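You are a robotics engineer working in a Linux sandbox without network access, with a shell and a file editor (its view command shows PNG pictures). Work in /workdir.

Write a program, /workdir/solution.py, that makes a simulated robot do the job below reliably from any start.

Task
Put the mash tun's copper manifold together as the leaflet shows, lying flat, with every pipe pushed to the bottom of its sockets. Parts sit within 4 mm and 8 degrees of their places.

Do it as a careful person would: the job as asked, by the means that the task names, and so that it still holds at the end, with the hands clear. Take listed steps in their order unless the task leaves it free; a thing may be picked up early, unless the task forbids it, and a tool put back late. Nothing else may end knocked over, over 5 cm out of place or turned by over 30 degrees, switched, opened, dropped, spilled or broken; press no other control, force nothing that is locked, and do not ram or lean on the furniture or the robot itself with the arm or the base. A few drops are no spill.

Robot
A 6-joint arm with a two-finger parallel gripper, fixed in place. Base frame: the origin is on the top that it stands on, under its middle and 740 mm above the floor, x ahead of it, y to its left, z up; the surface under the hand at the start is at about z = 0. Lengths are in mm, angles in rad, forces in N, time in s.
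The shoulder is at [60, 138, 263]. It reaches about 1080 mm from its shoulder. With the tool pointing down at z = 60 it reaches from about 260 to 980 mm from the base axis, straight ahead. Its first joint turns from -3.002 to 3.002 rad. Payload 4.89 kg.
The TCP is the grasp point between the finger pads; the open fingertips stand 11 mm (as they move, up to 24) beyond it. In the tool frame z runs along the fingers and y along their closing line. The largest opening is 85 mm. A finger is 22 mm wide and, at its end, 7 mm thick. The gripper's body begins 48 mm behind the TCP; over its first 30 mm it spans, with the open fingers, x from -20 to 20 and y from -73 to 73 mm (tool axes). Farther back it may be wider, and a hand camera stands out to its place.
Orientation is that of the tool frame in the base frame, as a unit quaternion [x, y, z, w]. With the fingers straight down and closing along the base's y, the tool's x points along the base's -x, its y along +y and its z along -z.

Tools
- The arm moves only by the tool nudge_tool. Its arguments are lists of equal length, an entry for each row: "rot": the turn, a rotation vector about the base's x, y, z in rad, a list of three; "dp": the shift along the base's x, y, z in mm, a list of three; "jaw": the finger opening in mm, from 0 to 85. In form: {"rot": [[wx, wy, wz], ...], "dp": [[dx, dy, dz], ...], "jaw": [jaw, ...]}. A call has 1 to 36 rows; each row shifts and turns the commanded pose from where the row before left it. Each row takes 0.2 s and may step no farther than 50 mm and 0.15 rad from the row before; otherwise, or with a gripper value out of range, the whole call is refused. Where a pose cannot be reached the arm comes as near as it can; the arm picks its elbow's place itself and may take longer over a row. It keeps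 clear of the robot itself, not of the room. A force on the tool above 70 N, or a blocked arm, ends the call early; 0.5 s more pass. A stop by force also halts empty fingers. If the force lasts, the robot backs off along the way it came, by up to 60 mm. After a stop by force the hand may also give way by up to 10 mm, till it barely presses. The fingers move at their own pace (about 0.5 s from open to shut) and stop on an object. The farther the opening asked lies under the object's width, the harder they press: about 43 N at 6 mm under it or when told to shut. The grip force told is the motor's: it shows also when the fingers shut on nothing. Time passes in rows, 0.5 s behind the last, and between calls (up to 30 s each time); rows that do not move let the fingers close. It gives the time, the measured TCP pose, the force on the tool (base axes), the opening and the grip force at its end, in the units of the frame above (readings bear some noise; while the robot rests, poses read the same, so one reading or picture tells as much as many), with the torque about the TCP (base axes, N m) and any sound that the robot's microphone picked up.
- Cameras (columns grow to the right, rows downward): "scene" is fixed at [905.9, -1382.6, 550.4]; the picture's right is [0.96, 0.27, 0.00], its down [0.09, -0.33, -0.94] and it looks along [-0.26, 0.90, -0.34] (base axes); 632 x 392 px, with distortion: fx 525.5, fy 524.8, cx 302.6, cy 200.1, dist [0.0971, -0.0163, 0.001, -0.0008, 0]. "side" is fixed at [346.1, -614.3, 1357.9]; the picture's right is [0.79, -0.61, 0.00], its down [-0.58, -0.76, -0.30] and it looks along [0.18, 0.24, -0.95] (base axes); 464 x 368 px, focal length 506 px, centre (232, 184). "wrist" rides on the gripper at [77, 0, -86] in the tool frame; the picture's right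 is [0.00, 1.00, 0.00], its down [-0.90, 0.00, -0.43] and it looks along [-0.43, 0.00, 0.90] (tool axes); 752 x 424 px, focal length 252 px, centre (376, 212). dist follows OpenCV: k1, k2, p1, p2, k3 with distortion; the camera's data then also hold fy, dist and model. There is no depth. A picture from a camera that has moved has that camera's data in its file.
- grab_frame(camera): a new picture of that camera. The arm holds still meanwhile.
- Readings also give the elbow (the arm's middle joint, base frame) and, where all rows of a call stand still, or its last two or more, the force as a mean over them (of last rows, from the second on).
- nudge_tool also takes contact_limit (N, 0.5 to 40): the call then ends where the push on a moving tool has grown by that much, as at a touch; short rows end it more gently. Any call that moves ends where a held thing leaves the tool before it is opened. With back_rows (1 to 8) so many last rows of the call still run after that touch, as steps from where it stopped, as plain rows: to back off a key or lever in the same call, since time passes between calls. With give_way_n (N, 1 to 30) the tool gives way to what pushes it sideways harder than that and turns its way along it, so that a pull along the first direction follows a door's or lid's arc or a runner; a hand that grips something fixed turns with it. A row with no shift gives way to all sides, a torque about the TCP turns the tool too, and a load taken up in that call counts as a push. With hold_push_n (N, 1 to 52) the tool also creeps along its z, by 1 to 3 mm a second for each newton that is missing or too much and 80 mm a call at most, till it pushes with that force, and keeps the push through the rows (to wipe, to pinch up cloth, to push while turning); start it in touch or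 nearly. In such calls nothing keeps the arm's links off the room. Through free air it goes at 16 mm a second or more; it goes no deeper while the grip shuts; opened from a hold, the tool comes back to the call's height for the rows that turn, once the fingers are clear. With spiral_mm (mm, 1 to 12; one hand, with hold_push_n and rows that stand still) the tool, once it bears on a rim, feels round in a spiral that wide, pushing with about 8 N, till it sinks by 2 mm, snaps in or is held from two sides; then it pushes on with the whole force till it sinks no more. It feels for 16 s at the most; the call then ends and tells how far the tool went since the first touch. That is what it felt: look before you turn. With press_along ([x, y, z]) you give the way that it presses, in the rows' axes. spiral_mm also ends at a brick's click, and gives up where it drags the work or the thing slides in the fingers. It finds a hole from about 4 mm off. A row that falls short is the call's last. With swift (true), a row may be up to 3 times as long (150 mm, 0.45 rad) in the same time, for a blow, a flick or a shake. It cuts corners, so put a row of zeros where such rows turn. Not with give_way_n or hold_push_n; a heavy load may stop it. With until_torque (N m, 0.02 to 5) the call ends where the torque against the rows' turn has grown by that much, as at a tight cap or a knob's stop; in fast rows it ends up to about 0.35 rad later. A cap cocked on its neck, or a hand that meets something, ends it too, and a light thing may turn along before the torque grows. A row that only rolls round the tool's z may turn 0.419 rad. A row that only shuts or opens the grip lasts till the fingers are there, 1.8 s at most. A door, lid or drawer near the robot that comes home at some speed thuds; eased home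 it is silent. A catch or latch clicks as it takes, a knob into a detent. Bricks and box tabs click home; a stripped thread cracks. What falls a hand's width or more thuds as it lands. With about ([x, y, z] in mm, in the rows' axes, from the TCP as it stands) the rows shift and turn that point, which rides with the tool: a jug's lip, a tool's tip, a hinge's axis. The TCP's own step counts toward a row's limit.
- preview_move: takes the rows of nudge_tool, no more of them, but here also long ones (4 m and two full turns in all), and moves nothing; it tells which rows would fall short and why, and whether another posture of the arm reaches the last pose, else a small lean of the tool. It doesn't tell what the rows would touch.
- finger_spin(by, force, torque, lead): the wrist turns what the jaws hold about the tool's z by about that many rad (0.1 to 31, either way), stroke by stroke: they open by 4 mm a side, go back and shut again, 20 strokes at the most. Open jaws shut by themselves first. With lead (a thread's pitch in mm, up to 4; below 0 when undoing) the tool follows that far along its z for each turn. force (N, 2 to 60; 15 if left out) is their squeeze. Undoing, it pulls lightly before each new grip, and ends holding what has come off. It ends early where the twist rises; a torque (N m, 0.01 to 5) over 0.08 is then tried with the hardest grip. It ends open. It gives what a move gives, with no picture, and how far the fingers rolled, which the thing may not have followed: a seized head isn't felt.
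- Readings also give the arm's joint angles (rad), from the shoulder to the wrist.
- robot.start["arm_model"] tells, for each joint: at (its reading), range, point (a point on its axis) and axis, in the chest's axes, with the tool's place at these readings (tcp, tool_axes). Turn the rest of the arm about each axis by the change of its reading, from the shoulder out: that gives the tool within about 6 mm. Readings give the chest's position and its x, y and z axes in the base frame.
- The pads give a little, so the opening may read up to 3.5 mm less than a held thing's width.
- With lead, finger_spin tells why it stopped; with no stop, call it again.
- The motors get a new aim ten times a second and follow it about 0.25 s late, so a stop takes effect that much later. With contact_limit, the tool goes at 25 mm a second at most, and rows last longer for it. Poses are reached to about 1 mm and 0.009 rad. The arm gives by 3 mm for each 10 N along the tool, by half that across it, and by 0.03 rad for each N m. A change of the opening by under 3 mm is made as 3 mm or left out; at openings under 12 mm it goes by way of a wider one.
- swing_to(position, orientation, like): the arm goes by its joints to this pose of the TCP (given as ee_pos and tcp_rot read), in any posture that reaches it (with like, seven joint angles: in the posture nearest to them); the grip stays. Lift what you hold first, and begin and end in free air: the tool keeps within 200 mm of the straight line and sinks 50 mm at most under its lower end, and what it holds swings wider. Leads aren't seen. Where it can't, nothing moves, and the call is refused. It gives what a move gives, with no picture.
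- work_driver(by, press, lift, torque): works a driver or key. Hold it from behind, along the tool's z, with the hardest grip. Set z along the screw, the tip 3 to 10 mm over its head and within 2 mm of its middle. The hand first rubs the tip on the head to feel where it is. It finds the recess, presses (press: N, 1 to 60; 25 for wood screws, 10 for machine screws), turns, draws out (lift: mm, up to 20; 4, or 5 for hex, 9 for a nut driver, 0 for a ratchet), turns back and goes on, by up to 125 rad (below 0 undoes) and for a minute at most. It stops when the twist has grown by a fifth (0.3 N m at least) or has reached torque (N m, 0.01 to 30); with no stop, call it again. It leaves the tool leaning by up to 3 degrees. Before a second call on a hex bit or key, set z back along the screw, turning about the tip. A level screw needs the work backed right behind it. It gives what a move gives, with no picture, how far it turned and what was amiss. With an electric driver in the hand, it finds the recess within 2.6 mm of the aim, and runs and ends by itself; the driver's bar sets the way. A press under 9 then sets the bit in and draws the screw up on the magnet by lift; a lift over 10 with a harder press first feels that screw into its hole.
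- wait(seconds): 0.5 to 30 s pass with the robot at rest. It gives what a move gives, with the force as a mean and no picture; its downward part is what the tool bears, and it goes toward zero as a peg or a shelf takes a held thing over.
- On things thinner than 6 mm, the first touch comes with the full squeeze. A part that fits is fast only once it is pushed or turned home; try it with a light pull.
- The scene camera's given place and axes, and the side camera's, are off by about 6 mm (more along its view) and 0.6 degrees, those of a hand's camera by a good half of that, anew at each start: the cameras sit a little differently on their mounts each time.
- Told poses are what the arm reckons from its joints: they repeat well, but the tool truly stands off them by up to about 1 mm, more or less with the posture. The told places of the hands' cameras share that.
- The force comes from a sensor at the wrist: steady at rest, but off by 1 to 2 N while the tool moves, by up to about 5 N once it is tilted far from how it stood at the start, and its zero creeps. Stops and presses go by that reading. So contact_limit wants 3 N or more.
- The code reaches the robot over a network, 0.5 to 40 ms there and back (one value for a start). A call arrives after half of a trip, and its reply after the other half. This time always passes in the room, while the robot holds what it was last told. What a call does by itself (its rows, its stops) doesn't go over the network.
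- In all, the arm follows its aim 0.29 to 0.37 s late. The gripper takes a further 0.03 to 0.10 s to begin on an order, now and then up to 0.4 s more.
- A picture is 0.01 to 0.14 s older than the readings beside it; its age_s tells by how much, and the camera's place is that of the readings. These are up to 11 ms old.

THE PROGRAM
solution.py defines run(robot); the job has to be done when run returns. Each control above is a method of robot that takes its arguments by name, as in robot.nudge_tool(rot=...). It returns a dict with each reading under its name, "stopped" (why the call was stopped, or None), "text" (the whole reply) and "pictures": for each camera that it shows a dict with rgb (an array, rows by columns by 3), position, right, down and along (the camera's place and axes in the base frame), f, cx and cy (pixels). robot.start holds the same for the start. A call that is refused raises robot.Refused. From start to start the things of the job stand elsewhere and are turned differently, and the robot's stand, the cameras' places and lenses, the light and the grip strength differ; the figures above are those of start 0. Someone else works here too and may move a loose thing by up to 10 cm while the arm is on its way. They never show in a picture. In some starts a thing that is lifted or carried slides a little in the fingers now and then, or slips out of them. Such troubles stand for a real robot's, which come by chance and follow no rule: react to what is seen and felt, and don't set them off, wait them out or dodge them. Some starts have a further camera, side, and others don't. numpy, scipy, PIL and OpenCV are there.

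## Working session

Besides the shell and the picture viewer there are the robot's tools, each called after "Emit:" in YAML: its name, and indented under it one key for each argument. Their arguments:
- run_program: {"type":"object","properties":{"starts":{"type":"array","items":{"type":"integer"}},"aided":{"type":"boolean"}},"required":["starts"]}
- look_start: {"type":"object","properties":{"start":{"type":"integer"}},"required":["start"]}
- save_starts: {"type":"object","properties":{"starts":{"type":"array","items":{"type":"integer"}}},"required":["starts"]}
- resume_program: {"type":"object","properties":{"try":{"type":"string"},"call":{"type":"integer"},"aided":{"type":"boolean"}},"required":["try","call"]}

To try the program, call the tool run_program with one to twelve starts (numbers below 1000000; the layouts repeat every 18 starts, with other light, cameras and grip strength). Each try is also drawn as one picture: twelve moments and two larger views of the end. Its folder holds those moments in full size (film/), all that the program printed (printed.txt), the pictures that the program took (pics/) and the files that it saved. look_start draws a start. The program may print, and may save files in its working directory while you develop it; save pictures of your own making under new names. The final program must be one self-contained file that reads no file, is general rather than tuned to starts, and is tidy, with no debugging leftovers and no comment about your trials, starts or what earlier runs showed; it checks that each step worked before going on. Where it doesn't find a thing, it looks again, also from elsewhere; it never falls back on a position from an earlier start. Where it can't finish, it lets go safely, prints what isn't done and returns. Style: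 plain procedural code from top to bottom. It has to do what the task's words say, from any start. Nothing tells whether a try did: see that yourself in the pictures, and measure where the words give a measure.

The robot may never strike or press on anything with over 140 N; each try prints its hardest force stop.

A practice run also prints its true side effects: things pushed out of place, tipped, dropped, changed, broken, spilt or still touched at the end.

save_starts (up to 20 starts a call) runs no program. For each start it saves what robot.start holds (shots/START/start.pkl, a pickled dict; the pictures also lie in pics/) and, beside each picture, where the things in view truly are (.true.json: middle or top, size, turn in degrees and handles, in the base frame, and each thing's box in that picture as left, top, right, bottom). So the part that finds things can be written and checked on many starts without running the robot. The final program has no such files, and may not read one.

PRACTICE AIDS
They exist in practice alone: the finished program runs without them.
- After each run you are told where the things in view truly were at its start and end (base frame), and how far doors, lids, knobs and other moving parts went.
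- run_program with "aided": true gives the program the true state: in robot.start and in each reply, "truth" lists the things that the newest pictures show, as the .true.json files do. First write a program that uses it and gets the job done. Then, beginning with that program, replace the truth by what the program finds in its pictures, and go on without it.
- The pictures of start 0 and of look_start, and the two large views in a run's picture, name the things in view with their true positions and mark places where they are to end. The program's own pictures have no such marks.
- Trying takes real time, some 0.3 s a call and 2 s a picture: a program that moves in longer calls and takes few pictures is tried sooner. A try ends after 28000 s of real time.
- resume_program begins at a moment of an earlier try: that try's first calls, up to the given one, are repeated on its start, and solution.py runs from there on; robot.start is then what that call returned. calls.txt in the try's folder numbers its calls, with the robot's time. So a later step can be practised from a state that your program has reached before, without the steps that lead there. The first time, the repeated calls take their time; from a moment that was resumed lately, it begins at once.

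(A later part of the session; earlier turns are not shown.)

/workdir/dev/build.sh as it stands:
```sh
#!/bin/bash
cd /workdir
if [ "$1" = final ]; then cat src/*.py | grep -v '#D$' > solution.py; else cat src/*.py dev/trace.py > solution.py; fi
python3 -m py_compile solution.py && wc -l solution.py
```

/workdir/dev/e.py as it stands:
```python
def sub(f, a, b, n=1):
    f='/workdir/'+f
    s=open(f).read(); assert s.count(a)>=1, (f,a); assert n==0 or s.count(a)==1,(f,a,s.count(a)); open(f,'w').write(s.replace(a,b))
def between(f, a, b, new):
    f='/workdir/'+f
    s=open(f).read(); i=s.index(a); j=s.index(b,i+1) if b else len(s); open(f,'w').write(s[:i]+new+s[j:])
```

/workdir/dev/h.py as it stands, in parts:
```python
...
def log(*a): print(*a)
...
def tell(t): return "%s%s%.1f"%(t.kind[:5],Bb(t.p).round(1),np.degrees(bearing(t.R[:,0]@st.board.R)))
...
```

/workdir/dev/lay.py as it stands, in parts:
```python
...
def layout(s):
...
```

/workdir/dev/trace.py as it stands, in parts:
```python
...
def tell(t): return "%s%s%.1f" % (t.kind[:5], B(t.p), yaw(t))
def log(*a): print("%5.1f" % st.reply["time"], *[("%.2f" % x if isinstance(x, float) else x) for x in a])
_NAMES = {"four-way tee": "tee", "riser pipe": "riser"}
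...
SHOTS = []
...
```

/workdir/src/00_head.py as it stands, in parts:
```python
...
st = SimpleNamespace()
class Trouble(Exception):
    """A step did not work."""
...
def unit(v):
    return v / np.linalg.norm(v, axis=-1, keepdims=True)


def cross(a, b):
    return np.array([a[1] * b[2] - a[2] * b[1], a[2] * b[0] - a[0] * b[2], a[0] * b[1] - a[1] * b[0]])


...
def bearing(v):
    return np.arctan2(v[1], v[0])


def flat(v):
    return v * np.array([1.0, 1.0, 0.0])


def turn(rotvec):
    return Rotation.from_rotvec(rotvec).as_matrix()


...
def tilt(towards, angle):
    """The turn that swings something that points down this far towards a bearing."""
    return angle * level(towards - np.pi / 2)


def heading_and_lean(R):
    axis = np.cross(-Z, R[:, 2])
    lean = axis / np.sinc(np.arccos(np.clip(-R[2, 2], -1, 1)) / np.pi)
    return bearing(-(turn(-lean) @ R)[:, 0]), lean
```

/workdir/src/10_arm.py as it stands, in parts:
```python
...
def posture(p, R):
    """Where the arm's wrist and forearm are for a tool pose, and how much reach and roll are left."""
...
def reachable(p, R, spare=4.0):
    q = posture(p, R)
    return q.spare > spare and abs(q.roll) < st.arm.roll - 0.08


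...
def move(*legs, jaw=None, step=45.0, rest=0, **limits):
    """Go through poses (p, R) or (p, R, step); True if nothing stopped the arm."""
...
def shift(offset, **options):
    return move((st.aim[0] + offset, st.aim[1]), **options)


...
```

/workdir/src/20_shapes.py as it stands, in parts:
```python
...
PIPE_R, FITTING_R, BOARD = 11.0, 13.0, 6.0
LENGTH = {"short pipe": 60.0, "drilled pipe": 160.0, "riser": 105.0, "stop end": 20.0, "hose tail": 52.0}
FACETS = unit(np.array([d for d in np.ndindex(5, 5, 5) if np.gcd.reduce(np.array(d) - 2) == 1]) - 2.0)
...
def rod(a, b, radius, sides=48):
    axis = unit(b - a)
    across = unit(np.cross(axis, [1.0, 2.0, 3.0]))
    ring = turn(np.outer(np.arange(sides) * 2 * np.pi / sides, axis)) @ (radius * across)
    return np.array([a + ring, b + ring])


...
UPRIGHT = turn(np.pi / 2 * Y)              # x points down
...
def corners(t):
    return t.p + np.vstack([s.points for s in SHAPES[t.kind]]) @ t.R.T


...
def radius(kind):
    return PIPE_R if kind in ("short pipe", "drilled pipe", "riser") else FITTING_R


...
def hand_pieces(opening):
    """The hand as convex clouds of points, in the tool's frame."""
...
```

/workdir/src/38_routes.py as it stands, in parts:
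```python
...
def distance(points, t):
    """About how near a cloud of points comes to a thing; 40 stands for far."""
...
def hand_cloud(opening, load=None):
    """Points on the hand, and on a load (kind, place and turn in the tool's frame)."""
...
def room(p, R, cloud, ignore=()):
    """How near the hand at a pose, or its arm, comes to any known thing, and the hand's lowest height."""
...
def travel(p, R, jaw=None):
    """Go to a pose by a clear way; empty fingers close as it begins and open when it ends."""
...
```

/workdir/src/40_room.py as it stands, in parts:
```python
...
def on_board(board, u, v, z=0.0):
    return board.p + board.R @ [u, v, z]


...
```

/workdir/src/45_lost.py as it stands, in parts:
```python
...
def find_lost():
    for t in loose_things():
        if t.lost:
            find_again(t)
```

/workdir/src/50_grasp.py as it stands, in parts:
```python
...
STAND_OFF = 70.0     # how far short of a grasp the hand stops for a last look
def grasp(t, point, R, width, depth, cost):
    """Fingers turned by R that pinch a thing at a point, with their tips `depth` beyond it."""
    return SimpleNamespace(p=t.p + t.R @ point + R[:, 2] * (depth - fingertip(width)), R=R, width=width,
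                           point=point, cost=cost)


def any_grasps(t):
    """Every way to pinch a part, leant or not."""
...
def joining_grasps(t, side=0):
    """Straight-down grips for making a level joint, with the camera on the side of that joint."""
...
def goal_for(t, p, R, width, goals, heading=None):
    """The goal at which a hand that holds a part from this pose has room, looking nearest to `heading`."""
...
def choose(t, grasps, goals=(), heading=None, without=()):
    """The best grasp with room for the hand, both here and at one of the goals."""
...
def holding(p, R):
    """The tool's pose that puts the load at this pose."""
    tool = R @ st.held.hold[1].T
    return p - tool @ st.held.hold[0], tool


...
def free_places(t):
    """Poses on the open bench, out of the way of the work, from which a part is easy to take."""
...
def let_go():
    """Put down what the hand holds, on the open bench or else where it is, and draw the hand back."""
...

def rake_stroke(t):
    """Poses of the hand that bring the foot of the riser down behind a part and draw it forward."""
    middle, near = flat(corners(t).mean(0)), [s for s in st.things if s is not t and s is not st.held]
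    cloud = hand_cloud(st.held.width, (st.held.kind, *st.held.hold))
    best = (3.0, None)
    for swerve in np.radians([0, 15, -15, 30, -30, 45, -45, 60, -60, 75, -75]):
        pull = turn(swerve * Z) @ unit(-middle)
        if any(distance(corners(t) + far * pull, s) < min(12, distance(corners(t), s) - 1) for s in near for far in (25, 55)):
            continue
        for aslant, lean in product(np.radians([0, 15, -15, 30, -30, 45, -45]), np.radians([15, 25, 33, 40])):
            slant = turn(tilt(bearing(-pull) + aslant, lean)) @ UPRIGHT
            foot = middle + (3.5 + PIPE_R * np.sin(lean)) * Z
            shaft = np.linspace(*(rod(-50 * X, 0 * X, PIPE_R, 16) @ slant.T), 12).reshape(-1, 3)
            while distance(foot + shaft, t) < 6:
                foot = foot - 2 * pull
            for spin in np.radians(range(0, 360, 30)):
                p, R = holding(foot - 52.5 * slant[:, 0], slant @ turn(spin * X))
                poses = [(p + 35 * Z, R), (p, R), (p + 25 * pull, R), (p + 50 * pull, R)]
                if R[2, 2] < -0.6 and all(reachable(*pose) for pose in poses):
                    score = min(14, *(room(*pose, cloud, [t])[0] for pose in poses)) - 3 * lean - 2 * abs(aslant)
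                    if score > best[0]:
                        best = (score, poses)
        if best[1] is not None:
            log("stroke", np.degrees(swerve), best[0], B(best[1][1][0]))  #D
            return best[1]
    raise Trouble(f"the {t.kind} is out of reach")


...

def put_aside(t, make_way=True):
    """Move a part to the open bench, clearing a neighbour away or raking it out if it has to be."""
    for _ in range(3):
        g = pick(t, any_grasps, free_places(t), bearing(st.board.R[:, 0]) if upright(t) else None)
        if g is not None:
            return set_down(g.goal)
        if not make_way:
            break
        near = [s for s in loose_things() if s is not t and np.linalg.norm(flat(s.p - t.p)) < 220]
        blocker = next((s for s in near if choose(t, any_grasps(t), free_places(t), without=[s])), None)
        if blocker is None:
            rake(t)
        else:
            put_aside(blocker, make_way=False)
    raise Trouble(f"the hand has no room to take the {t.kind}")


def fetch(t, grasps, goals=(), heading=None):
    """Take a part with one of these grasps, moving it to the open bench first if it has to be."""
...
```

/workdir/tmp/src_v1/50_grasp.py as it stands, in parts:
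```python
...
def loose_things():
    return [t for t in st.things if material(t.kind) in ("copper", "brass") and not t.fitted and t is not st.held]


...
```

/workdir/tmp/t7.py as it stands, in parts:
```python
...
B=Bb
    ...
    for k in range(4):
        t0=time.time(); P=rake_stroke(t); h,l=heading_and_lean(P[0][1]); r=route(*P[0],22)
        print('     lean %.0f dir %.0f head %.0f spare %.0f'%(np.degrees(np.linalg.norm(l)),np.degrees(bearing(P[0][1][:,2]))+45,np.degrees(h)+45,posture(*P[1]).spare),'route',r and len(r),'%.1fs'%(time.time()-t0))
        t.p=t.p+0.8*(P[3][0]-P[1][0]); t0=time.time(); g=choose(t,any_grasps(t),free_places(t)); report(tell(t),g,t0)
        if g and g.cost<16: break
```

View /workdir/tmp/a.png

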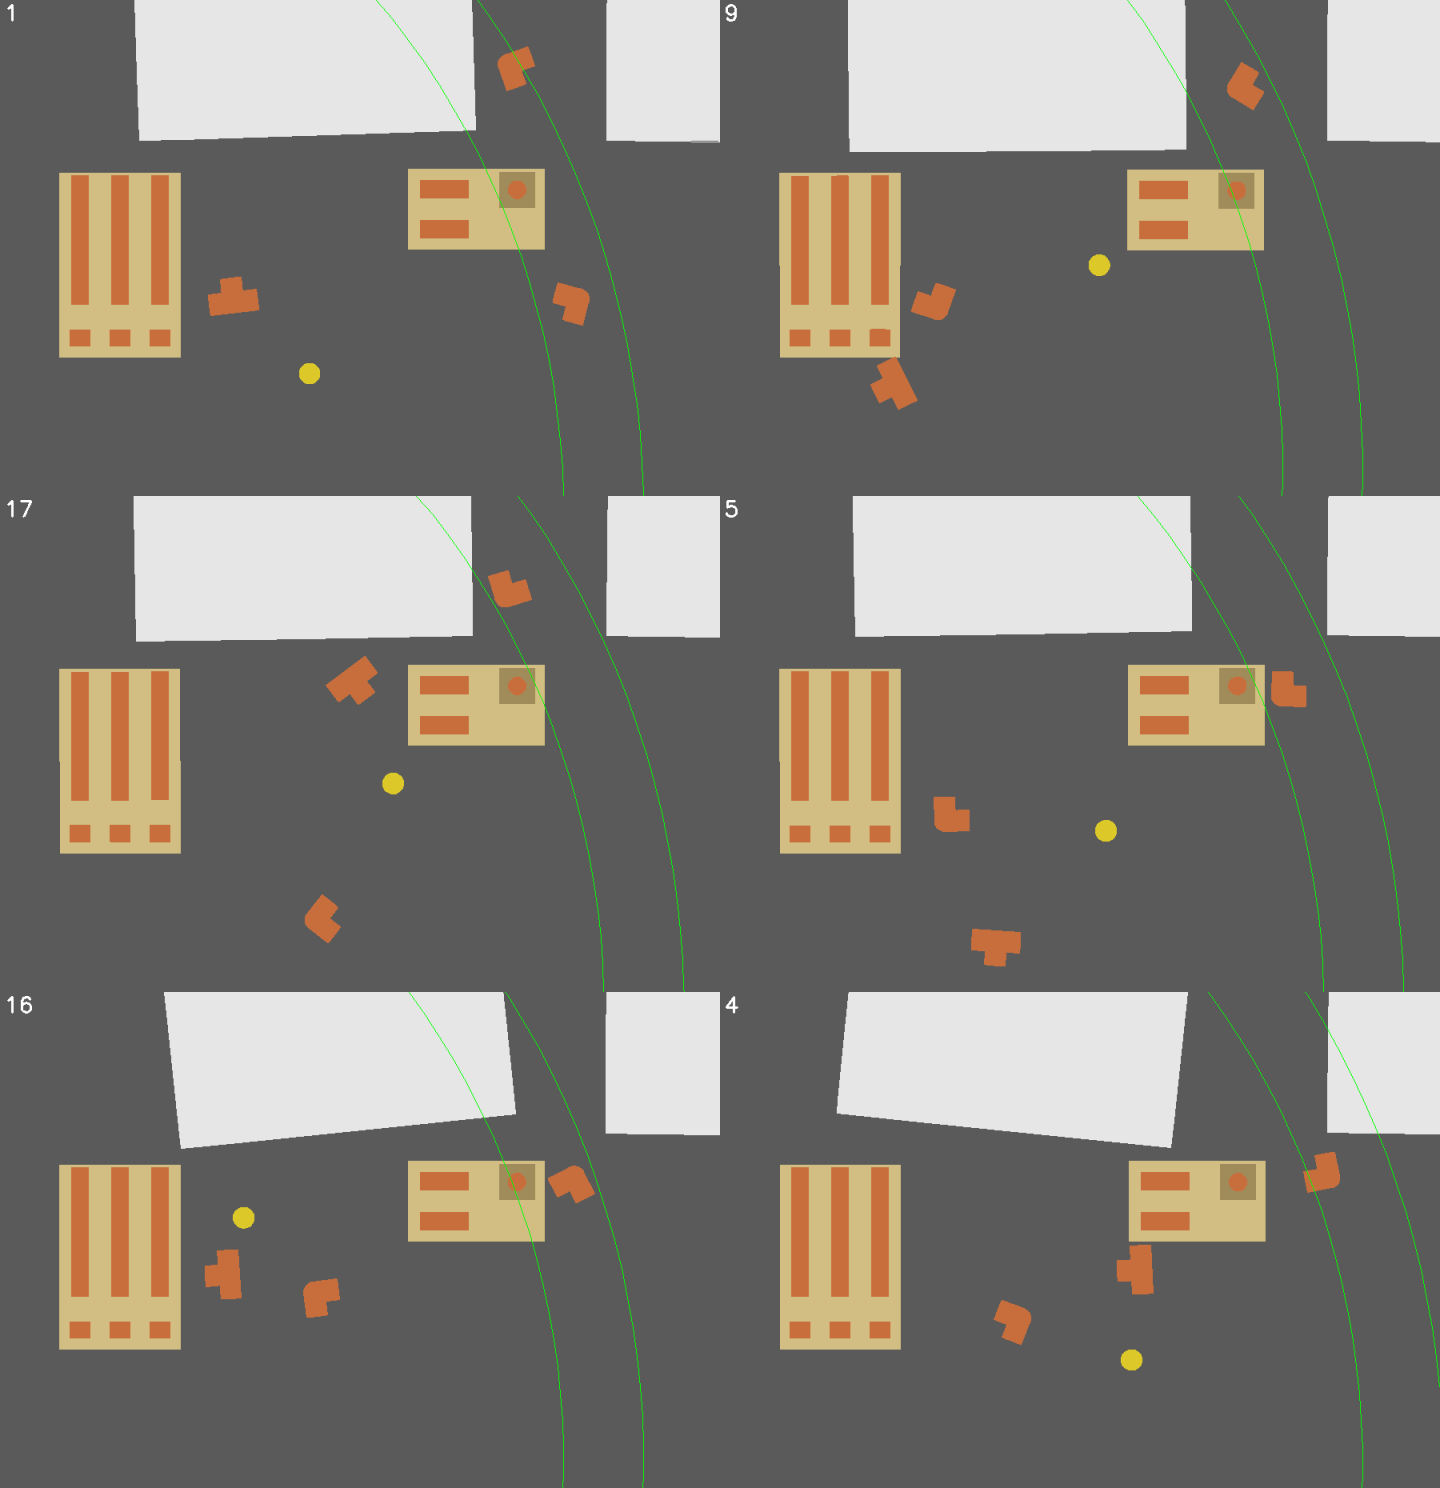

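```bash
cd /workdir && cat > tmp/ed.py <<'E'
exec(open('/workdir/dev/e.py').read())
between('src/50_grasp.py','def rake_stroke(t):','def put_aside(', '''def rake_poses(t, pull, far):
    """Poses of the hand that bring the foot of the riser down behind a part and draw it along, or None."""
    cloud = hand_cloud(st.held.width, (st.held.kind, *st.held.hold))
    best = (3.0, None)
    for aslant, lean in product(np.radians(range(-60, 61, 15)), np.radians([15, 25, 33, 40])):
        slant = turn(tilt(bearing(-pull) + aslant, lean)) @ UPRIGHT
        foot = flat(corners(t).mean(0)) + (3.5 + PIPE_R * np.sin(lean)) * Z
        shaft = np.linspace(*(rod(-50 * X, 0 * X, PIPE_R, 16) @ slant.T), 12).reshape(-1, 3)
        while distance(foot + shaft, t) < 6:
            foot = foot - 2 * pull
        for spin in np.radians(range(0, 360, 20)):
            p, R = holding(foot - 52.5 * slant[:, 0], slant @ turn(spin * X))
            poses = [(p + 35 * Z, R), (p, R), (p + far / 2 * pull, R), (p + (far + 6) * pull, R)]
            if R[2, 2] < -0.6 and all(reachable(*pose) for pose in poses):
                score = min(14, *(room(*pose, cloud, [t])[0] for pose in poses)) - 3 * lean - 2 * abs(aslant)
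                best = max(best, (score, poses), key=lambda pair: pair[0])
    return best[1]


def rake_stroke(t):
    """The stroke that leaves a part nearest to the robot and clearest of other things, or None."""
    def awkwardness(offset):
        gaps = [distance(corners(t) + offset, s) - 20 * (s.kind == "leaflet")
                for s in st.things if s is not t and s is not st.held]
        return np.linalg.norm(t.p + offset) + 1.2 * sum(max(0.0, 20 - gap) for gap in gaps)

    strokes, now = [], awkwardness(0 * X)
    for swerve in np.radians(range(-90, 91, 15)):
        pull = turn(swerve * Z) @ unit(-flat(t.p))
        marks = [awkwardness(far * pull) for far in (20, 35, 50, 65)]
        strokes += [(mark, pull, 20 + 15 * k) for k, mark in enumerate(marks) if max(marks[:k + 1]) < now - 3]
    for _, pull, far in sorted(strokes, key=lambda stroke: stroke[0]):
        poses = rake_poses(t, pull, far)
        if poses is not None:
            log("stroke", np.degrees(bearing(pull @ st.board.R)), far, B(poses[1][0]))  #D
            return poses
    return None


def rake(t):
    """Draw a part that the fingers cannot get at towards the robot, with the riser for a rake."""
    riser = next((s for s in loose_things() if s.kind == "riser" and s is not t), None)
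    if riser is None:
        raise Trouble(f"the hand has no room to take the {t.kind}")
    fetch(riser, upright_grasps, free_places(riser))
    for _ in range(6):
        stroke = rake_stroke(t)
        if stroke is None:
            break
        above, behind, _, drawn = stroke
        travel(*above)
        if move(behind, contact_limit=5):
            move(drawn, contact_limit=8)
        shift(35 * Z + 4 * unit(behind[0] - drawn[0]), step=15.0)
        t.p, t.lost = t.p + 0.8 * flat(st.aim[0] - behind[0]), True
        find_lost()
        g = choose(t, any_grasps(t), free_places(t))
        if g is not None and g.cost < 16:
            break
    let_go()


''')
sub('tmp/t7.py',"P=rake_stroke(t); h,l","P=rake_stroke(t)\n        if P is None: print('no stroke'); break\n        h,l")
E
python3 tmp/ed.py; timeout 550 python3 tmp/t7.py 1,9,17,5,16,4
```

```text
1
    elbow[485.6 219.5  13. ]19.0 NONE 0.1s
      w/o riser NONE 0.1s
      riser cost 2.8 lean 15 head 35 w22 o33 spare 17 route 1 0.1s
stroke -88.90737754038399 65 [483.52 197.51  88.96]
     lean 41 dir 68 head -10 spare 17 route 3 0.4s
    elbow[486.6 162.7  13. ]19.0 cost 20.2 lean 20 head 109 w26 o37 spare 10 route 3 0.2s
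stroke -61.56773705508583 20 [476.22 152.53 100.54]
     lean 29 dir 71 head 12 spare 15 route 1 0.4s
    elbow[496.5 144.4  13. ]19.0 cost 18.8 lean 20 head 109 w26 o37 spare 9 route 3 0.2s
no stroke
9
    elbow[497.3 189.4  13. ]58.9 NONE 0.1s
      w/o riser NONE 0.2s
      riser cost 2.8 lean 15 head 45 w22 o33 spare 30 route 1 0.2s
stroke -108.0035543773244 50 [486.48 194.43  89.47]
     lean 38 dir 81 head 170 spare 7 route 3 0.6s
    elbow[483.4 146.8  13. ]58.9 cost 19.4 lean 20 head 149 w26 o37 spare 8 route 3 0.3s
no stroke
17
    elbow[481.6 174.   13. ]107.2 NONE 0.2s
      w/o riser NONE 0.2s
      riser cost 1.5 lean 8 head 45 w22 o33 spare 33 route 1 0.2s
stroke -74.51956026798734 50 [479.21 179.88  95.91]
     lean 30 dir 91 head -17 spare 17 route 1 0.7s
    elbow[493.5 130.8  13. ]107.2 NONE 0.2s
no stroke
5
    elbow[552.4  50.3  13. ]88.3 NONE 0.2s
      w/o riser cost 6.5 lean 15 head -2 w43 o54 spare 9 route 1 0.1s
16
    elbow[567.9  69.1  13. ]-63.1 NONE 0.2s
      w/o riser cost 10.7 lean 28 head 27 w43 o54 spare 14 route 1 0.1s
4
    elbow[611.9  68.   13. ]-169.2 cost 19.6 lean 24 head 9 w26 o37 spare 79 route 2 0.3s
```

```bash
cd /workdir && cat > tmp/t12.py <<'E'
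exec(open('/workdir/dev/h.py').read()); exec(open('/workdir/dev/lay.py').read())
B=Bb
from collections import Counter
layout(17)
for t in st.things:
    if t.kind in('short pipe','riser','tee'): t.lost=True
t=max([t for t in st.things if t.kind=='elbow'],key=lambda t:np.linalg.norm(t.p))
print([ (s.kind,B(s.p)) for s in free_places(t)[::5]])
for pos in (None,(493.5,130.8)):
    if pos: t.p=on_board(st.board,*pos,13)
    print(tell(t),np.linalg.norm(flat(t.p)),np.degrees(bearing(t.p))+45)
    G=[g for g in any_grasps(t) if reachable(g.p,g.R,3)]
    rows=[]
    for g in G:
        ok=[reachable(q,g.R,3.0) for q in (g.p,g.p+12*Z,g.p-STAND_OFF*g.R[:,2])]
        low=(g.p+hand_cloud(g.width)@g.R.T)[:,2].min()
        cl=hand_cloud(g.width+7)
        own=min(distance(g.p-b*g.R[:,2]+cl@g.R.T,t) for b in (0,10,22))
        rm=min(room(g.p-b*g.R[:,2],g.R,cl,[t])[0] for b in (0,10,22,40,70))
        h,l=heading_and_lean(g.R)
        goal=goal_for(t,g.p,g.R,g.width,free_places(t)) is not None
        rows.append((rm,all(ok),low,own,g.width,np.degrees(h)+45,np.degrees(np.linalg.norm(l)),np.degrees(bearing(g.R[:,2]))+45,goal))
    print(len(G))
    for r in sorted([r for r in rows if r[2]>1.6 and r[3]>2],reverse=True)[:8]: print('room %.1f ok %d low %.1f own %.1f w%d head %.0f lean %.0f dir %.0f goal %d'%r)
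E
python3 tmp/t12.py
```

```text
[('elbow', array([ 356., -235.,   13.])), ('elbow', array([ 408., -235.,   13.]))]
elbow[481.6 174.   13. ]107.2 1016.8874462082819 30.480605042562154
300
room -32.2 ok 1 low 3.1 own 2.0 w26 head 108 lean 13 dir 56 goal 1
room -38.7 ok 1 low 3.4 own 3.5 w43 head 17 lean 15 dir 17 goal 1
room -38.8 ok 1 low 1.9 own 2.5 w26 head 109 lean 21 dir 40 goal 1
room -39.0 ok 1 low 3.1 own 2.0 w26 head -72 lean 13 dir 56 goal 1
room -39.2 ok 1 low 5.3 own 3.5 w43 head 17 lean 15 dir 17 goal 1
room -39.7 ok 1 low 7.3 own 3.5 w43 head 17 lean 15 dir 17 goal 1
room -39.7 ok 1 low 6.6 own 2.0 w26 head 107 lean 10 dir 17 goal 1
room -39.7 ok 1 low 6.6 own 2.0 w26 head -73 lean 10 dir 17 goal 1
elbow[493.5 130.8  13. ]107.2 1006.1677315564319 28.015185183785636
324
room -10.4 ok 1 low 3.1 own 2.0 w26 head 108 lean 13 dir 56 goal 1
room -10.4 ok 1 low 8.5 own 3.5 w43 head 17 lean 8 dir 17 goal 1
room -10.6 ok 1 low 4.5 own 3.5 w43 head 17 lean 8 dir 17 goal 1
room -10.9 ok 1 low 6.5 own 3.5 w43 head 17 lean 8 dir 17 goal 1
room -10.9 ok 1 low 2.6 own 3.5 w43 head 17 lean 8 dir 17 goal 1
room -13.1 ok 1 low 1.9 own 2.5 w26 head 109 lean 21 dir 40 goal 1
room -14.1 ok 1 low 2.6 own 2.0 w26 head 107 lean 10 dir 17 goal 1
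room -14.4 ok 1 low 4.6 own 2.0 w26 head 107 lean 10 dir 17 goal 1
```

```bash
cd /workdir && cat >> tmp/t12.py <<'E'
    L=[s for s in st.things if s.kind=='leaflet'][0]
    g=[g for g in G if g.width==43 and abs(np.degrees(np.linalg.norm(heading_and_lean(g.R)[1]))-15)<1 and abs(np.degrees(heading_and_lean(g.R)[0])+45-17)<3][0]
    J=posture(g.p,g.R).joints
    for j in J: print(B(j).round(), round(distance(j+55*FACETS[::3],L),1))
    for pc in hand_pieces(50): print(round(distance(g.p+pc@g.R.T,L),1),end=' ')
    print(st.arm)
E
python3 tmp/t12.py | grep -v room; grep -n "arm_model" -A3 start0/*.txt 2>/dev/null | head; ls runs | tail -5
```

```text
[('elbow', array([ 356., -235.,   13.])), ('elbow', array([ 408., -235.,   13.]))]
elbow[481.6 174.   13. ]107.2 1016.8874462082819 30.480605042562154
300
[419. 163. 260.] 27.3
[330. 127. 234.] 40.0
[378.   9. 234.] 40.0
[316. -16. 254.] 40.0
[254. -42. 274.] 40.0
[192. -67. 294.] 40.0
20.4 13.2 -17.6 38.3 31.3 6.8 -9.6 -24.7 -8.7 33.9 -13.3 namespace(shoulder=array([ 60.2,   0.1, 263. ]), upper=np.float64(424.9792376904722), fore=np.float64(391.9760219006697), tool=np.float64(242.03003), aside=np.float64(133.95453), wrist_side=np.float64(126.98982999999998), wrist=np.float64(99.99056889260517), bend=[0.03491, 2.86234], roll=3.05433)
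elbow[493.5 130.8  13. ]107.2 1006.1677315564319 28.015185183785636
324
[431. 120. 260.] 40.0
[340.  88. 234.] 40.0
[382. -32. 234.] 40.0
[320. -54. 257.] 40.0
[258. -76. 281.] 40.0
[196. -98. 304.] 40.0
31.5 24.3 -6.4 40.0 40.0 40.0 6.1 -9.1 30.2 40.0 18.8 namespace(shoulder=array([ 60.2,   0.1, 263. ]), upper=np.float64(424.9792376904722), fore=np.float64(391.9760219006697), tool=np.float64(242.03003), aside=np.float64(133.95453), wrist_side=np.float64(126.98982999999998), wrist=np.float64(99.99056889260517), bend=[0.03491, 2.86234], roll=3.05433)
014_start8
015_start8
016_start8
017_start1
018_start3
```

Emit:
look_start:
  start: 17

```text
time: 0.0
ee_pos: [505.8, 264.1, 312.0]
tcp_rot: [0.0, 1.0, 0.0, 0.0]
contact_force: [0.0, 0.0, 0.0]
torque: [0.0, 0.0, 0.0]
grip_width: 85.3
finger_force: 0.1
joint angles: [0.274, 0.075, 0.0, 1.841, 1.915, 1.571, 0.272]
elbow: [88.9, 15.0, 687.0]
chest position: [0.2, 0.1, 263.0]
chest axes: [[1.0, 0.0, 0.0], [0.0, 1.0, 0.0], [0.0, 0.0, 1.0]]
pictures: runs/019_start17/pics/000_scene.png, runs/019_start17/pics/000_wrist.png, runs/019_start17/pics/000_side.png
```

```bash
cd /workdir && python3 -c "
import cv2,numpy as np
a=cv2.imread('runs/019_start17/pics/000_scene.png'); b=cv2.imread('runs/019_start17/pics/000_side.png')
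print(a.shape,b.shape)
a=cv2.resize(a,None,fx=1.6,fy=1.6,interpolation=cv2.INTER_CUBIC); b=cv2.resize(b,(int(b.shape[1]*a.shape[0]/b.shape[0]),a.shape[0]),interpolation=cv2.INTER_CUBIC)
cv2.imwrite('tmp/a.png',np.hstack([a,b]))"; ls runs/017_start1 runs/017_start1/film; cat runs/017_start1/printed.txt | cut -c1-200 | tail -20
```

```text
(392, 632, 3) (368, 464, 3)
runs/017_start1:
picsls: cannot access 'runs/017_start1/film': No such file or directory
cat: runs/017_start1/printed.txt: No such file or directory
```

View /workdir/tmp/a.png

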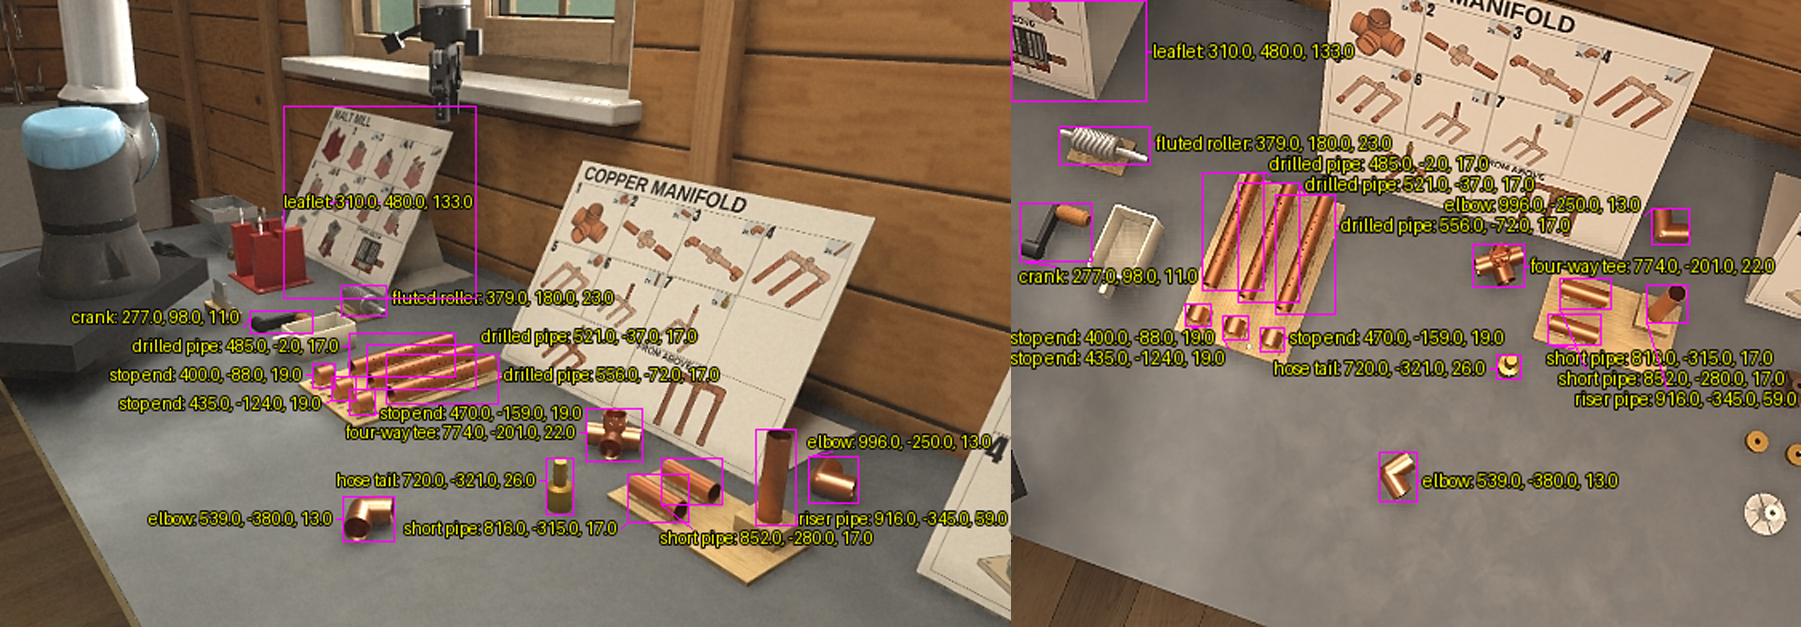

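```bash
cd /workdir && cat > tmp/ed.py <<'E'
exec(open('/workdir/dev/e.py').read())
between('src/50_grasp.py','def any_grasps(t):','def joining_grasps(', '''def pinches(t):
    """Where a part can be pinched: the point, the line, the width, an axis it is round about, and a cost."""
    if t.kind == "tee":
        return [(25 * Z, Y, 26, Z, 0)]
    if t.kind == "elbow":
        crook, span = unit(X - Y), unit(X + Y)
        return [(3 * X - 8.5 * Y, Y, 43, None, 0), (8.5 * X - 3 * Y, X, 43, None, 0), (8.5 * crook, crook, 43, None, 2),
                (26 * X, Y, 26, X, 2), (-26 * Y, X, 26, Y, 2), (12 * crook, span, 61, None, 4)]
    along = {"hose tail": [12], "riser": [35, -35]}.get(t.kind, [0])
    across = [(a * X, Y, 2 * radius(t.kind), X, 0) for a in along if t.kind != "riser" or a * t.R[2, 0] > -20]
    return across + [(0 * X, X, LENGTH[t.kind], None, 0)] * (t.kind == "stop end")


def any_grasps(t):
    """Every way to pinch a part, leant or not."""
    grasps = []
    for point, across, width, axis, dislike in pinches(t):
        lines = [across, -across] if axis is None else turn(np.outer(np.radians(range(0, 360, 10)), axis)) @ across
        for y in (t.R @ line for line in lines):
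            if abs(y[2]) > 0.4:
                continue
            down = unit(y * y[2] - Z)
            for lean in np.radians([0, 8, -8, 15, -15, 22, -22, 28, -28, 34, -34, 40, -40, 45, -45]):
                R = turn(lean * y) @ np.column_stack([cross(y, down), y, down])
                cost = 10 * np.arccos(min(1.0, -R[2, 2])) + 8 * abs(y[2]) + dislike
                grasps += [grasp(t, point, R, width, depth, cost + extra)
                           for depth, extra in ((9, 0), (7, 1), (5, 2.5), (3, 6))]
    return grasps


''')
E
python3 tmp/ed.py; cat > tmp/t13.py <<'E'
exec(open('/workdir/dev/h.py').read()); exec(open('/workdir/dev/lay.py').read())
B=Bb
s=int(sys.argv[1]); layout(s)
for t in st.things:
    if t.kind in('short pipe','riser','tee'): t.lost=True
t=max([t for t in st.things if t.kind=='elbow'],key=lambda t:np.linalg.norm(t.p))
print(s,tell(t)); g=choose(t,any_grasps(t)); print('now',g and (g.cost,g.width))
for v in (200,170,145,120):
    row=[]
    for u in (480,505,530,555):
        t.p=on_board(st.board,u,v,13); c=''
        for yaw in range(0,360,45):
            t.R=st.board.R@turn(Z*np.radians(yaw+yaw//8%23)); g=choose(t,any_grasps(t)); c+='.' if g is None else '%d'%min(9,g.cost//3)
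        row.append(c+'(%d)'%np.linalg.norm(t.p))
    print(v,*row)
E
(python3 tmp/t13.py 1 > tmp/o1 &  python3 tmp/t13.py 17 >tmp/o2; wait; python3 tmp/t13.py 9 ; cat tmp/o1 tmp/o2)
```

```text
9 elbow[497.3 189.4  13. ]58.9
now None
200 ........(1048) ........(1070) ........(1093) .......8(1115)
170 7.......(1034) 6......8(1057) .....7.4(1079) 66...576(1102)
145 466...46(1024) 57...653(1046) 44545444(1069) 55.66455(1092)
120 4.5.....(1013) 63643652(1036) 43434244(1059) 45843434(1082)
1 elbow[485.6 219.5  13. ]19.0
now None
200 ........(1072) ........(1094) ........(1115) ........(1137)
170 ........(1057) .......8(1079) .....6.5(1101) .....6..(1123)
145 46....58(1045) 64.7.474(1067) 55856454(1090) 7...7576(1112)
120 ...7....(1034) .3534473(1056) 44645355(1079) 56.64445(1101)
17 elbow[481.6 174.   13. ]107.2
now None
200 ........(1029) 5.....7.(1050) 7......7(1071) ....77.4(1093)
170 .77...56(1013) 46....46(1035) 58...653(1057) 44.45454(1078)
145 424...43(1001) 24567423(1023) 22423422(1045) 33.32223(1067)
120 233.3745(989) 22523322(1011) 22222132(1033) 23232222(1056)
```

```bash
cd /workdir && cat > tmp/ed.py <<'E'
exec(open('/workdir/dev/e.py').read())
between('src/50_grasp.py','def rake_stroke(t):','    for _, pull, far in sorted', '''def rake_stroke(t):
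    """The stroke that leaves a part nearest to the robot and with most room for the hand, or None."""
    others = [s for s in st.things if s is not t and s is not st.held]
    body = rod(t.p + 100 * Z, t.p + 101 * Z, 70.0)[0] - 35 * unit(flat(t.p))

    def crowding(offset):
        return sum(max(0.0, 14 - distance(corners(t) + offset, s)) for s in others)

    def awkwardness(offset):
        return 0.3 * np.linalg.norm(t.p + offset) + crowding(offset) - min(10, *(distance(body + offset, s) for s in others))

    strokes = []
    for swerve in np.radians(range(-120, 121, 15)):
        pull = turn(swerve * Z) @ unit(-flat(t.p))
        for far in (20, 35, 50, 65):
            if crowding(far * pull) > crowding(0 * X) + 6:
                break
            if awkwardness(far * pull) < awkwardness(0 * X) - 3:
                strokes.append((awkwardness(far * pull), pull, far))
''')
E
python3 tmp/ed.py; timeout 550 python3 tmp/t7.py 1,9,17,5,16,4,11,7,10,15
```

```text
1
    elbow[485.6 219.5  13. ]19.0 NONE 0.1s
      w/o riser NONE 0.1s
      riser cost 2.8 lean 15 head 35 w22 o33 spare 17 route 1 0.2s
stroke -88.90737754038399 65 [483.52 197.51  88.96]
     lean 41 dir 68 head -10 spare 17 route 3 1.1s
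    elbow[486.6 162.7  13. ]19.0 cost 20.2 lean 20 head 109 w26 o37 spare 10 route 3 0.2s
stroke -121.56773705508581 35 [493.21 166.    99.26]
     lean 38 dir 73 head 97 spare 9 route 1 0.8s
    elbow[469.5 134.8  13. ]19.0 cost 21.1 lean 20 head 109 w26 o37 spare 38 route 3 0.3s
no stroke
9
    elbow[497.3 189.4  13. ]58.9 NONE 0.2s
      w/o riser NONE 0.2s
      riser cost 2.8 lean 15 head 45 w22 o33 spare 30 route 1 0.2s
stroke -63.00355437732443 65 [487.44 172.47  95.29]
     lean 34 dir 75 head 1 spare 19 route 1 0.7s
    elbow[523.1 138.8  13. ]58.9 cost 12.2 lean 34 head 59 w43 o54 spare 16 route None 0.3s
17
    elbow[481.6 174.   13. ]107.2 NONE 0.3s
      w/o riser NONE 0.3s
      riser cost 1.5 lean 8 head 45 w22 o33 spare 33 route 1 0.2s
stroke -89.51956026798734 50 [480.27 180.1   95.64]
     lean 32 dir 76 head -17 spare 46 route 1 1.0s
    elbow[482.  129.2  13. ]107.2 cost 15.5 lean 13 head 17 w26 o33 spare 5 route 3 0.4s
5
    elbow[552.4  50.3  13. ]88.3 NONE 0.3s
      w/o riser cost 6.5 lean 15 head -2 w43 o54 spare 9 route 1 0.2s
16
    elbow[567.9  69.1  13. ]-63.1 NONE 0.2s
      w/o riser cost 10.7 lean 28 head 27 w43 o54 spare 14 route 1 0.2s
4
    elbow[611.9  68.   13. ]-169.2 cost 7.4 lean 15 head 56 w43 o54 spare 14 route 2 0.2s
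11
    elbow[544.5  45.9  13. ]58.8 cost 8.7 lean 10 head 149 w26 o37 spare 30 route 1 0.3s
7
    elbow[595.9  20.7  13. ]-37.9 cost 17.2 lean 34 head 52 w26 o37 spare 5 route 1 0.2s
10
    elbow[586.5   3.7  13. ]52.8 cost 16.7 lean 40 head 53 w43 o54 spare 7 route 1 0.2s
15
    elbow[596.7 -77.9  13. ]-129.9 cost 11.6 lean 22 head 5 w61 o72 spare 12 route 1 0.2s
```

```bash
cd /workdir && cat > tmp/ed.py <<'E'
exec(open('/workdir/dev/e.py').read())
sub('src/50_grasp.py','''    for _ in range(6):
        stroke = rake_stroke(t)''','''    for good_enough in range(15, 27, 2):
        stroke = rake_stroke(t)''')
sub('src/50_grasp.py','g.cost < 16:','g.cost < good_enough:')
sub('dev/trace.py','''def log(*a): print("%5.1f" % st.reply["time"], *[("%.2f" % x if isinstance(x, float) else x) for x in a])''',
'''_LOG = open("log.txt", "w")
_print = print
def log(*a):
    _print("%5.1f" % st.reply["time"], "#%d/%d" % (getattr(st.robot, "n", 0), len(SHOTS) - 1), *[("%.2f" % x if isinstance(x, float) else x) for x in a], file=_LOG, flush=True)
def print(*a, file=None):
    _print(*a, file=file)
    if file is None: log("PRINT", *a)''')
E
python3 tmp/ed.py; cat > dev/p.sh <<'E'
#!/bin/bash
# p.sh [run-prefix] [grep pattern] [width]
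d=$(ls -d /workdir/runs/${1:-}*_start* 2>/dev/null| tail -1); [ -d /workdir/runs/$1 -a -n "$1" ] && d=/workdir/runs/$1
echo $d; grep -E "${2:-.}" $d/log.txt | sed 's/  */ /g; s/\[ /[/g; s/ \]/]/g' | cut -c1-${3:-170}
E
cat dev/t.sh; dev/build.sh
```

```text
#!/bin/bash
d=$(ls -d /workdir/runs/*/ | sort | tail -1); [ -n "$3" ] && d=/workdir/runs/$3; awk -v a=$1 -v b=$2 '$1>=a && $1<=b' $d/trace.txt | tr -s ' ' | cut -c1-220
1562 solution.py
```

Emit:
run_program:
  starts: [9]
  aided: true

```text
start 9: the program ran to its end; ended at 617 s after 420 calls; force stops 0; side effects: none; picture: runs/020_start9/film.png
truly, at the start (base frame, mm): four-way tee middle [438.0, -283.0, 22.0], turned -109.0 degrees; drilled pipe middle [485.0, -72.0, 17.0], turned -45.0 degrees; stop end middle [400.0, -159.0, 19.0], turned -45.0 degrees; drilled pipe middle [521.0, -108.0, 17.0], turned -45.0 degrees; stop end middle [435.0, -194.0, 19.0], turned -45.0 degrees; drilled pipe middle [556.0, -143.0, 17.0], turned -45.0 degrees; stop end middle [470.0, -230.0, 19.0], turned -45.0 degrees; short pipe middle [816.0, -386.0, 17.0], turned 45.0 degrees; elbow middle [1018.0, -332.0, 13.0], turned 14.0 degrees; short pipe middle [852.0, -350.0, 17.0], turned 45.0 degrees; elbow middle [551.0, -245.0, 13.0], turned 116.0 degrees; riser pipe middle [916.0, -416.0, 59.0], turned -45.0 degrees; hose tail middle [729.0, -360.0, 26.0], turned 27.0 degrees; grist tray middle [345.0, -44.0, 20.0], turned -45.0 degrees
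truly, at the end (base frame, mm): four-way tee middle [560.0, -203.0, 22.0], turned 45.0 degrees; drilled pipe middle [559.0, -322.0, 13.0], turned 45.0 degrees; stop end middle [730.0, -254.0, 13.0], turned 45.0 degrees; drilled pipe middle [679.0, -202.0, 13.0], turned 44.0 degrees; stop end middle [611.0, -373.0, 13.0], turned 45.0 degrees; drilled pipe middle [619.0, -262.0, 13.0], turned 45.0 degrees; stop end middle [670.0, -313.0, 13.0], turned 45.0 degrees; short pipe middle [524.0, -227.0, 13.0], turned -45.0 degrees; elbow middle [614.0, -149.0, 13.0], turned -44.0 degrees; short pipe middle [584.0, -167.0, 13.0], turned -45.0 degrees; elbow middle [506.0, -256.0, 13.0], turned 44.0 degrees; riser pipe middle [554.0, -197.0, 78.0], turned 30.0 degrees; hose tail middle [554.0, -197.0, 138.0], turned -3.0 degrees; leaflet middle [828.0, -115.0, 133.0], turned -43.0 degrees; grist tray middle [345.0, -44.0, 20.0], turned -45.0 degrees
Setback: the elbow is not where it was
The manifold is together.
```

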